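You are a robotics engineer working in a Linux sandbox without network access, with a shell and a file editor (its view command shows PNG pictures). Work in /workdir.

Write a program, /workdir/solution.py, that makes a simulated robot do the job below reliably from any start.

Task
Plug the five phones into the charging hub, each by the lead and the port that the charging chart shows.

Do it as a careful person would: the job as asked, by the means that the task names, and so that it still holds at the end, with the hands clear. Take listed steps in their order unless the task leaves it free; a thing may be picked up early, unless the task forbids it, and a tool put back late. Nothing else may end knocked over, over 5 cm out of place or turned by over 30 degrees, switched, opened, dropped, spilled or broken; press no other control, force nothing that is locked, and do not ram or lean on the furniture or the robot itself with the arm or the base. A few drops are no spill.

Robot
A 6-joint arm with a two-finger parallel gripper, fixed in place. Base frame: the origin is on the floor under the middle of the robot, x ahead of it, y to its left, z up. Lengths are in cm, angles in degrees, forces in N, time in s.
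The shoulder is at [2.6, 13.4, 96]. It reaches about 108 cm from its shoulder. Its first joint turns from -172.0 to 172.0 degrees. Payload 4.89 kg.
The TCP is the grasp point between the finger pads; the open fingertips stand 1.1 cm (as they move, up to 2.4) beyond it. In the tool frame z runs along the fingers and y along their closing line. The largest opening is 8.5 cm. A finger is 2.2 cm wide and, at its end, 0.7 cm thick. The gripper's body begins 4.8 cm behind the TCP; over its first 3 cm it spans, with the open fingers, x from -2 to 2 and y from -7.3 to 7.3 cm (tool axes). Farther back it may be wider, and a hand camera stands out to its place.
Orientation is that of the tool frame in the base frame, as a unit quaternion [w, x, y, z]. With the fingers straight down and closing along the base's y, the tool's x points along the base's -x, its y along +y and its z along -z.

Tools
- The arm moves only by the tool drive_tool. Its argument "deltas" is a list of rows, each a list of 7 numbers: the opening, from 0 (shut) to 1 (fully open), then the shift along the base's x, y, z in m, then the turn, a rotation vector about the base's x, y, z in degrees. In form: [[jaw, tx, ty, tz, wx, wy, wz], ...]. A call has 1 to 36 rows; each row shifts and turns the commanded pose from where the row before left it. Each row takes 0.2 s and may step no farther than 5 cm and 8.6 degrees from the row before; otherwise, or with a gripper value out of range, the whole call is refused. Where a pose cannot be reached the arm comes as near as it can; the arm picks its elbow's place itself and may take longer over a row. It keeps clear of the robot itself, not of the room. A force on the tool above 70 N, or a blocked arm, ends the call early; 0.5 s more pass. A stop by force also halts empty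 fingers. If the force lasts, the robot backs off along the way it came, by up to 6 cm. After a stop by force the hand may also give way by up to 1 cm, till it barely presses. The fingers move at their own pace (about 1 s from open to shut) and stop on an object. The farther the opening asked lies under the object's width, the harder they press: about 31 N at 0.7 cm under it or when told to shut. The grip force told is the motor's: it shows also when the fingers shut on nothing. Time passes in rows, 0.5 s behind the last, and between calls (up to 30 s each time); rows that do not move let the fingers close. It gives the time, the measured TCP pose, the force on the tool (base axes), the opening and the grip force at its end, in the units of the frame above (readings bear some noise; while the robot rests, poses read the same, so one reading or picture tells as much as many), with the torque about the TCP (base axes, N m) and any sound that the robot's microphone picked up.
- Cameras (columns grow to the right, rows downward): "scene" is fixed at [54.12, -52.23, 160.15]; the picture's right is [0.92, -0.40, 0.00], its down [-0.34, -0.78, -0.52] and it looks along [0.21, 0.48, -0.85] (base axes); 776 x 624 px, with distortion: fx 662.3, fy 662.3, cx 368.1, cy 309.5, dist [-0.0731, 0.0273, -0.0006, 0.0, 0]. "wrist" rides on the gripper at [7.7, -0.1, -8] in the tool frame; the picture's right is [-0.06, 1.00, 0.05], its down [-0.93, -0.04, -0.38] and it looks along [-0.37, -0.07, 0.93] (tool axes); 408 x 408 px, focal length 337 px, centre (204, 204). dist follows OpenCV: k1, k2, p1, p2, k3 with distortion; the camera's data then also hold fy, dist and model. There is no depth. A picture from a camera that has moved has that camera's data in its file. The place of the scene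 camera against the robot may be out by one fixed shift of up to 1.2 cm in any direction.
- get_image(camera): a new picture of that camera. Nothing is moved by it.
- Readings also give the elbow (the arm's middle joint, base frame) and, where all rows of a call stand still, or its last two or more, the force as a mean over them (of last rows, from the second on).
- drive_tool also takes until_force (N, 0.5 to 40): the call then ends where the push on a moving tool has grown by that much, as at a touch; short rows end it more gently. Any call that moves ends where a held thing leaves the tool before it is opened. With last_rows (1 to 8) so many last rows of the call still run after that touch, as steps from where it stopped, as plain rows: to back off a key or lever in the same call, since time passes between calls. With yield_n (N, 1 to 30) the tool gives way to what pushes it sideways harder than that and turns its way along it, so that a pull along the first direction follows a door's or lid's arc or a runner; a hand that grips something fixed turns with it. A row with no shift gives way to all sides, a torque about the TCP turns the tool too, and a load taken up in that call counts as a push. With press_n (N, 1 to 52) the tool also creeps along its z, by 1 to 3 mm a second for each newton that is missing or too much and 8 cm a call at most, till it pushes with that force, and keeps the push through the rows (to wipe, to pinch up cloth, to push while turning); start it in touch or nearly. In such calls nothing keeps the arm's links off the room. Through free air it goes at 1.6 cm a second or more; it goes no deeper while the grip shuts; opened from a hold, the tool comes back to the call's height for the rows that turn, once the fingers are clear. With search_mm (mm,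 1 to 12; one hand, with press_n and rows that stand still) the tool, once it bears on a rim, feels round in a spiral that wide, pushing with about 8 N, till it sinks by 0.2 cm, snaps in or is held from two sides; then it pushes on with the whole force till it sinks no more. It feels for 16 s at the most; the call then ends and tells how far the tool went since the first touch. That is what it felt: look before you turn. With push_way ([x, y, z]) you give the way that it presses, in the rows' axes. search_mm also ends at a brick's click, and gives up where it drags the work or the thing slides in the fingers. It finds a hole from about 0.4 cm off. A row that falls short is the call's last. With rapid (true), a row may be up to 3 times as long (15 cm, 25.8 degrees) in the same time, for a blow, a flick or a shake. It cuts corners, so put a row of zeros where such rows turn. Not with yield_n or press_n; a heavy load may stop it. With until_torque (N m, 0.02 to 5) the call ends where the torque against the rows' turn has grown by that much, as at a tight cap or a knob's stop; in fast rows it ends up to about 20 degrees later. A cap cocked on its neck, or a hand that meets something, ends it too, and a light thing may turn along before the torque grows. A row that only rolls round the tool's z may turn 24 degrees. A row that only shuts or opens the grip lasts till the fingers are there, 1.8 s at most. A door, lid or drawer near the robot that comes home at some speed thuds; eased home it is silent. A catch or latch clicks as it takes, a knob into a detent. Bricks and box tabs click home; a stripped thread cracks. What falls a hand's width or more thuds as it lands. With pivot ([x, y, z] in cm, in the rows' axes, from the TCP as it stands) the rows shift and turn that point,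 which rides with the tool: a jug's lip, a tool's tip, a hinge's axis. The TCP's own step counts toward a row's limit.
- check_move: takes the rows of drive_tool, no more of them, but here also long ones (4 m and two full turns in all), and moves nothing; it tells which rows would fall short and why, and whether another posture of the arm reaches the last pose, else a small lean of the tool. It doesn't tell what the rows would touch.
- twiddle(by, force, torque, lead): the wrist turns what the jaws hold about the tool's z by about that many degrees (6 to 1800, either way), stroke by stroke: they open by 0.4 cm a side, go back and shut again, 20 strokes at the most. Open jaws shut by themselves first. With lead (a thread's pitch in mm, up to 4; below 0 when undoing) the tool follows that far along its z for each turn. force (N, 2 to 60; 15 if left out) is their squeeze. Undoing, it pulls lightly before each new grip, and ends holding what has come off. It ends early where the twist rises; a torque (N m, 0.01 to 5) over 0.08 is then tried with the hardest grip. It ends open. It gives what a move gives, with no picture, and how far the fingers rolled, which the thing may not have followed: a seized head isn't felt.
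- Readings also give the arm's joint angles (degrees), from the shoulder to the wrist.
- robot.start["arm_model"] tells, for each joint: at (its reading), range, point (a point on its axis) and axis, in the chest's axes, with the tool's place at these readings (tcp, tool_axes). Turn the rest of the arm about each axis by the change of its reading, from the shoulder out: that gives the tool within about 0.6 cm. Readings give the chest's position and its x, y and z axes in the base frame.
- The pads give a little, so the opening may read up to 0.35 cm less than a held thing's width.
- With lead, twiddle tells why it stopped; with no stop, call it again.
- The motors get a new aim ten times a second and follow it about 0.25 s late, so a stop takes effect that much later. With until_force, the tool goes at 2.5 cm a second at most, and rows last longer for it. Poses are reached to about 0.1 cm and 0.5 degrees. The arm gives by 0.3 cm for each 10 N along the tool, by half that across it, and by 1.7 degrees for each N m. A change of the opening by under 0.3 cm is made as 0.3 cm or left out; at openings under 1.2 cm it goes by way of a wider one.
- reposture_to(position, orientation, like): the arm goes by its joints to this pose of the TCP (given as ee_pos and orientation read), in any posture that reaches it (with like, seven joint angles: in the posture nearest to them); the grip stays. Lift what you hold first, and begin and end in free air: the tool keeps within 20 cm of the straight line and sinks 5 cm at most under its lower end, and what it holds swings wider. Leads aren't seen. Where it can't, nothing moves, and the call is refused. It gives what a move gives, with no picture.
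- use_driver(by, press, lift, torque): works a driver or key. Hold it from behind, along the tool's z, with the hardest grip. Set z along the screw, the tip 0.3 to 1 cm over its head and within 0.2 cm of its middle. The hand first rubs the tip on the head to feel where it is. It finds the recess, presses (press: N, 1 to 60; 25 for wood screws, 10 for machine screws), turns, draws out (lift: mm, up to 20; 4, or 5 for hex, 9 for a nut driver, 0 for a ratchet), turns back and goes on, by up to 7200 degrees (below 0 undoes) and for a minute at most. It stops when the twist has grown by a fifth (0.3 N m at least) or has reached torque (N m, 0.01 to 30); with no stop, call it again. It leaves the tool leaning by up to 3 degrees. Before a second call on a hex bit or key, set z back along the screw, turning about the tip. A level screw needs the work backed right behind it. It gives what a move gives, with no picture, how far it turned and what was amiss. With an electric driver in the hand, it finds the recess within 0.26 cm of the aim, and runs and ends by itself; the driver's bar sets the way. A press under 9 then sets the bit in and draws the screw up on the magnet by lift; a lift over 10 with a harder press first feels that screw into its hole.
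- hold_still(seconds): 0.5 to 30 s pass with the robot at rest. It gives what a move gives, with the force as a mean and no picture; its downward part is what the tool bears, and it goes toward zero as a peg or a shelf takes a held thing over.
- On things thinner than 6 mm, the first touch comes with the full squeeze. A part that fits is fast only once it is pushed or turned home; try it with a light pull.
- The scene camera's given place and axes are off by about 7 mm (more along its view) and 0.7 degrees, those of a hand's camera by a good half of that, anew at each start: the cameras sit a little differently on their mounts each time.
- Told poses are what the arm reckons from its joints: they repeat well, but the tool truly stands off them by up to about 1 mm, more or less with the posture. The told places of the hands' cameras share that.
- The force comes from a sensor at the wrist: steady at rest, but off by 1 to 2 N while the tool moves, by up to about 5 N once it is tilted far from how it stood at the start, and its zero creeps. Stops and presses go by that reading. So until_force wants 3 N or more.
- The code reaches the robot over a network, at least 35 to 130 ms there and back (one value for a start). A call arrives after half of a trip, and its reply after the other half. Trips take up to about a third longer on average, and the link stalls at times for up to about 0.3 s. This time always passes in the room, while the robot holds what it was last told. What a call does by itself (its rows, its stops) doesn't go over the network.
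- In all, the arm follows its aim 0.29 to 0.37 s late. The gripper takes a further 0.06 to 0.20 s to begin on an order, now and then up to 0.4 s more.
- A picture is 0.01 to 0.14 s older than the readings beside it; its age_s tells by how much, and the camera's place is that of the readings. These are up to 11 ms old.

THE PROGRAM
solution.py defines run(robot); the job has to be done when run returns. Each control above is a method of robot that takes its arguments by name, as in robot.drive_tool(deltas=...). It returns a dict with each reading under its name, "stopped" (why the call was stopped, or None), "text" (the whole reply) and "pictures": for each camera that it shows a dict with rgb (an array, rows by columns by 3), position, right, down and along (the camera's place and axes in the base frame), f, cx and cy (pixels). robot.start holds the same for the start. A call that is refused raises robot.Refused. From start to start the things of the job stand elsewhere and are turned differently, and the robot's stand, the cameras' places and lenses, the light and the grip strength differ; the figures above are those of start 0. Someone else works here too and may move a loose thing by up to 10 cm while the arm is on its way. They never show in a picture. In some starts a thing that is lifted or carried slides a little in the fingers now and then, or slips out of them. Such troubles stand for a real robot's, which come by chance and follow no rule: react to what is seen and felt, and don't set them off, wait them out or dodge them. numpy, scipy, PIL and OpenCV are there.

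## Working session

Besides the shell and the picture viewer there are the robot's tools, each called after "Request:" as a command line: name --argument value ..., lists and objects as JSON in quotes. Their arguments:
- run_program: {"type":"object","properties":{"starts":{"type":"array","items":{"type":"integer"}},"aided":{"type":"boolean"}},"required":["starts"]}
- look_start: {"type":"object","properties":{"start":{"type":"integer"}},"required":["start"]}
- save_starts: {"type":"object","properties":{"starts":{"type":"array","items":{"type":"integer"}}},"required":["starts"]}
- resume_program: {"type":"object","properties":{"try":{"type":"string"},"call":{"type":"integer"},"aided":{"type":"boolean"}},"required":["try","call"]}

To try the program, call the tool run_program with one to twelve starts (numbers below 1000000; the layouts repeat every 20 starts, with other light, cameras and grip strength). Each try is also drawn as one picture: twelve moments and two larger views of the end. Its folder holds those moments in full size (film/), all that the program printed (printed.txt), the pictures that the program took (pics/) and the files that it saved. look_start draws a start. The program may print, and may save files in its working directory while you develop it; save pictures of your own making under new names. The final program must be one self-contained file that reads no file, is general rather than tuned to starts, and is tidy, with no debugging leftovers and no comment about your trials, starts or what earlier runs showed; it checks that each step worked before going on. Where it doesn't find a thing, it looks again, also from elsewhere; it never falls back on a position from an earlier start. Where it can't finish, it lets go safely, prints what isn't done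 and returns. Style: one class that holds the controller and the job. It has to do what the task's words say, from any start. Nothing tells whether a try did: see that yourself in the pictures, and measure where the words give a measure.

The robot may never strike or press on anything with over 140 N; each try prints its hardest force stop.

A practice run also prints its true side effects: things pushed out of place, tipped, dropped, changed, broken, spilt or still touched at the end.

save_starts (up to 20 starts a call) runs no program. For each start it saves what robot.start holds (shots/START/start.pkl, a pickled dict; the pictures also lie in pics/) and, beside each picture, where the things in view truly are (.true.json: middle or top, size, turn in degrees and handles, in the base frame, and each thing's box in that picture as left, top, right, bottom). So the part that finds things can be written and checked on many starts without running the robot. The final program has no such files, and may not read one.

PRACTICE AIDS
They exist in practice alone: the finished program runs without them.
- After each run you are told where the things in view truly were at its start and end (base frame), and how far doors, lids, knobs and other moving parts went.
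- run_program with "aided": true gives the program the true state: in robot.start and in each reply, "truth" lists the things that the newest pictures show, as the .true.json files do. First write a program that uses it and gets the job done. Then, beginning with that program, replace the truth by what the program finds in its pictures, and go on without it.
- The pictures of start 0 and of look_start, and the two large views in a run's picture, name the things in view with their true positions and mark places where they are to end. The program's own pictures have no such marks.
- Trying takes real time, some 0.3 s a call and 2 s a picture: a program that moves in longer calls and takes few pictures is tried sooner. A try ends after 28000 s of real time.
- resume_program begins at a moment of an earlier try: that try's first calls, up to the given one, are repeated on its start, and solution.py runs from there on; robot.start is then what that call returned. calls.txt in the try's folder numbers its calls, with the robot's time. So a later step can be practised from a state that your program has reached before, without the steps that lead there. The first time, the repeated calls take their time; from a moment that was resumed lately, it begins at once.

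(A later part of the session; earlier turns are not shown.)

View /workdir/my/m1.png

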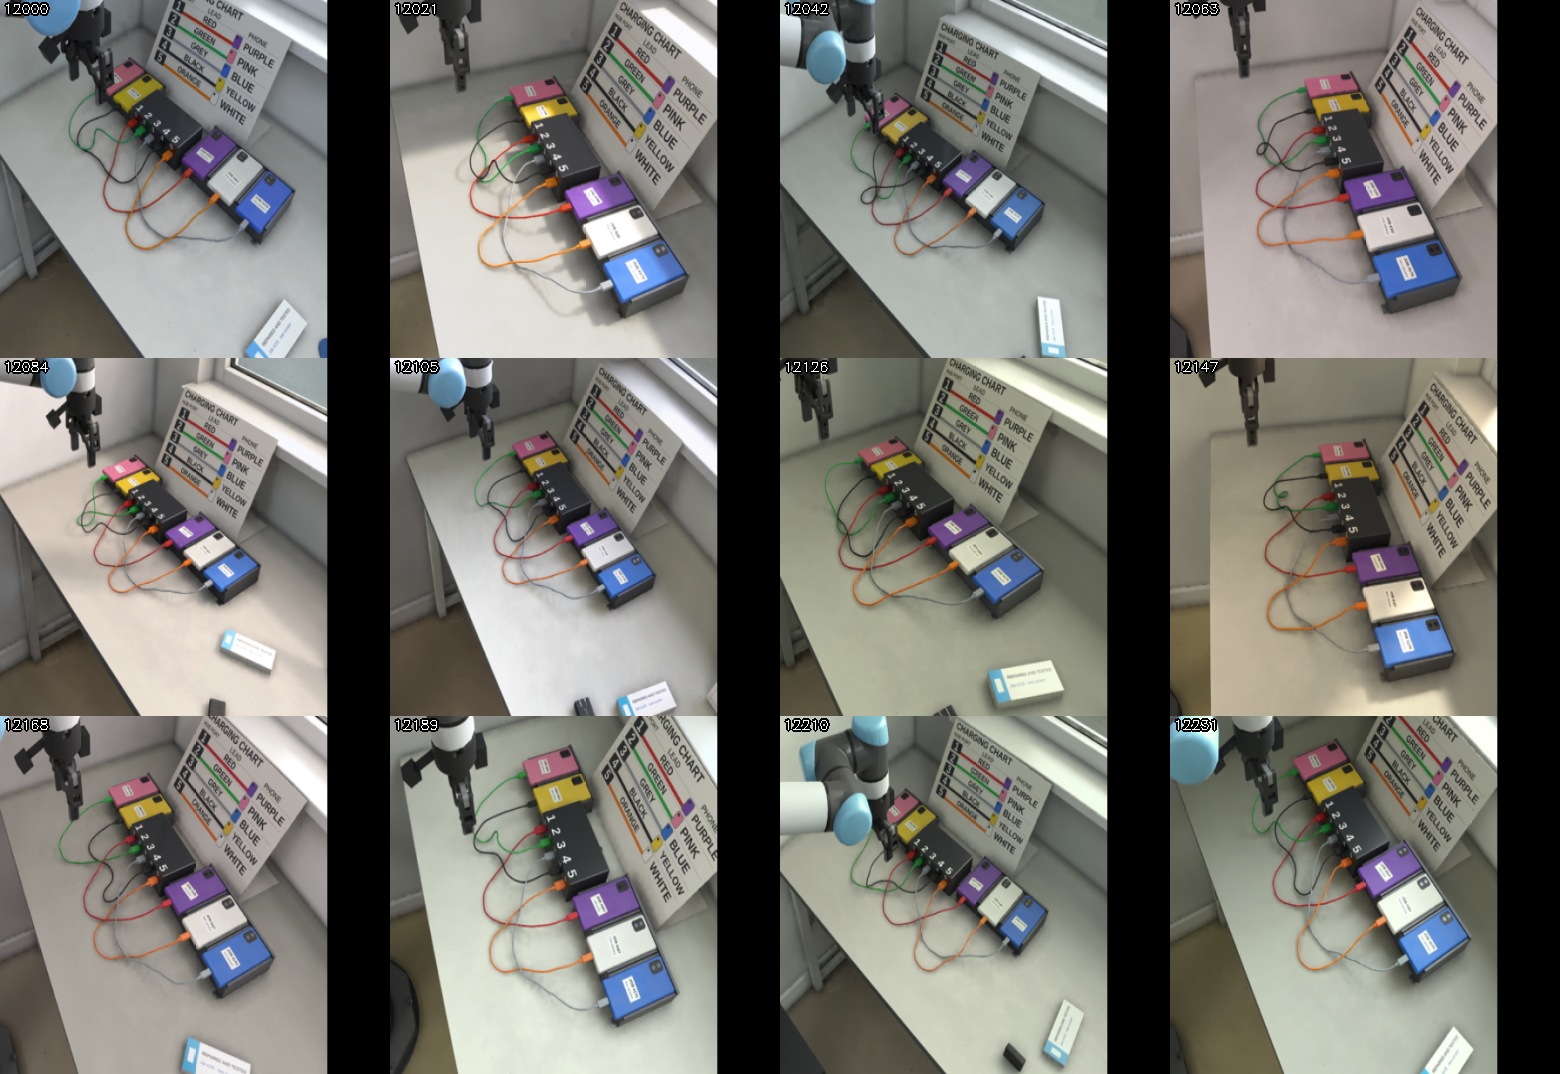

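View /workdir/my/m.png

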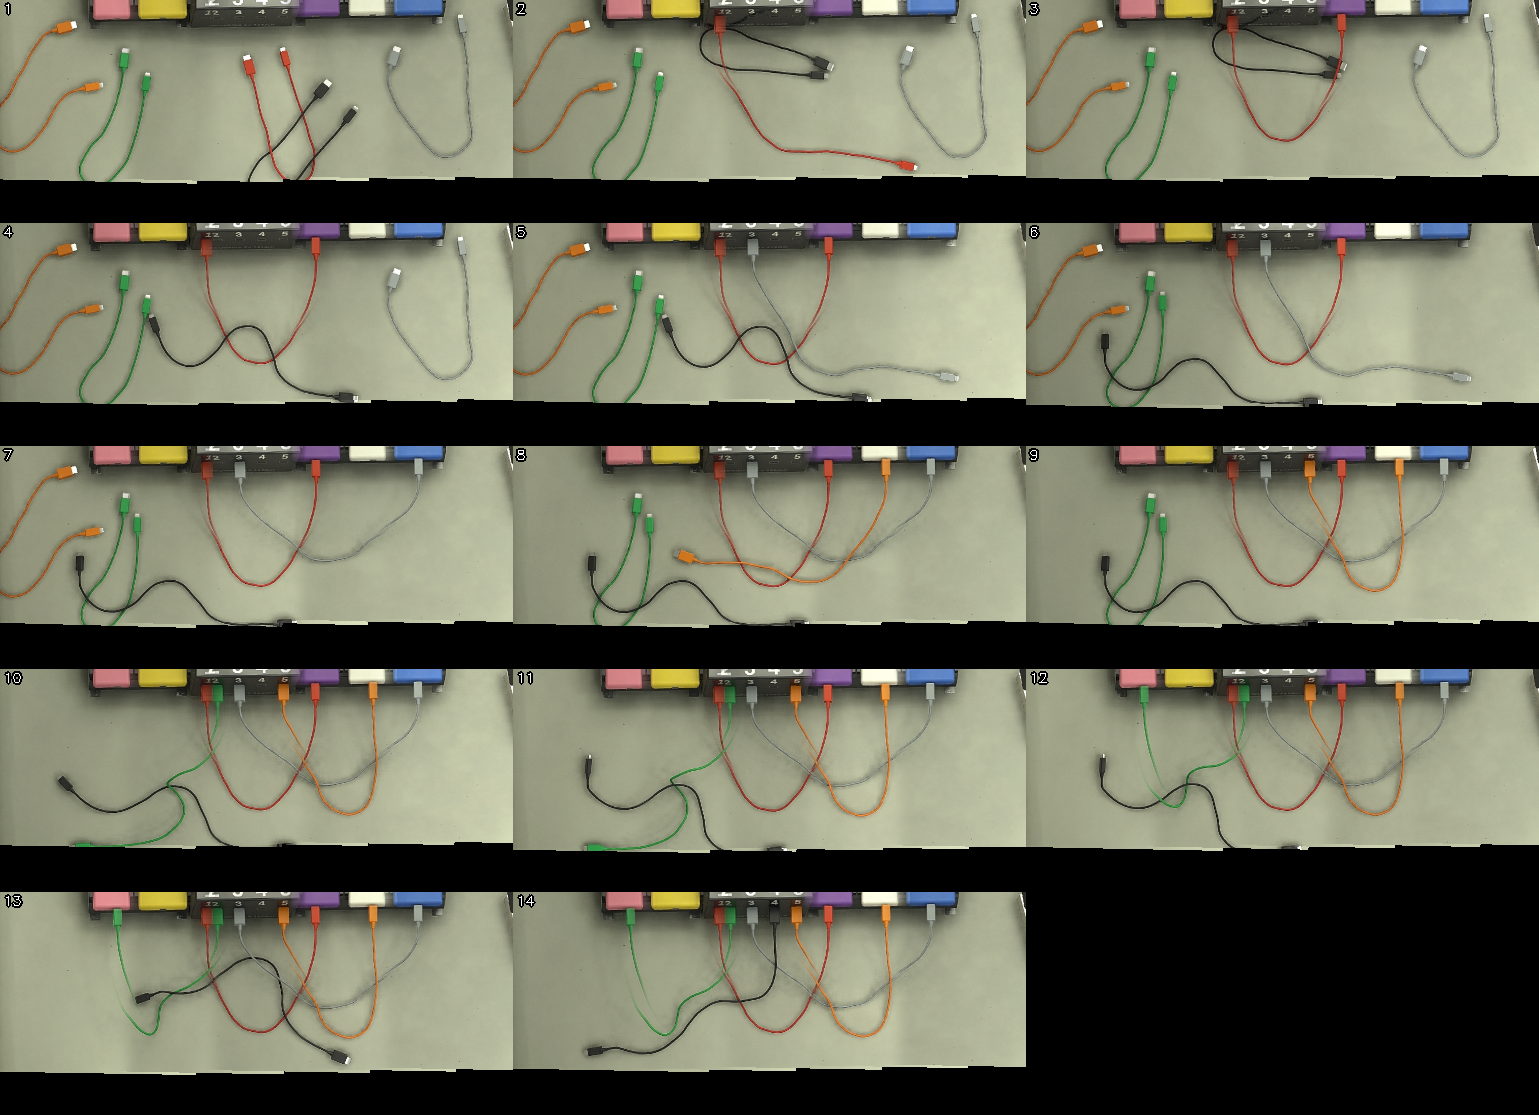

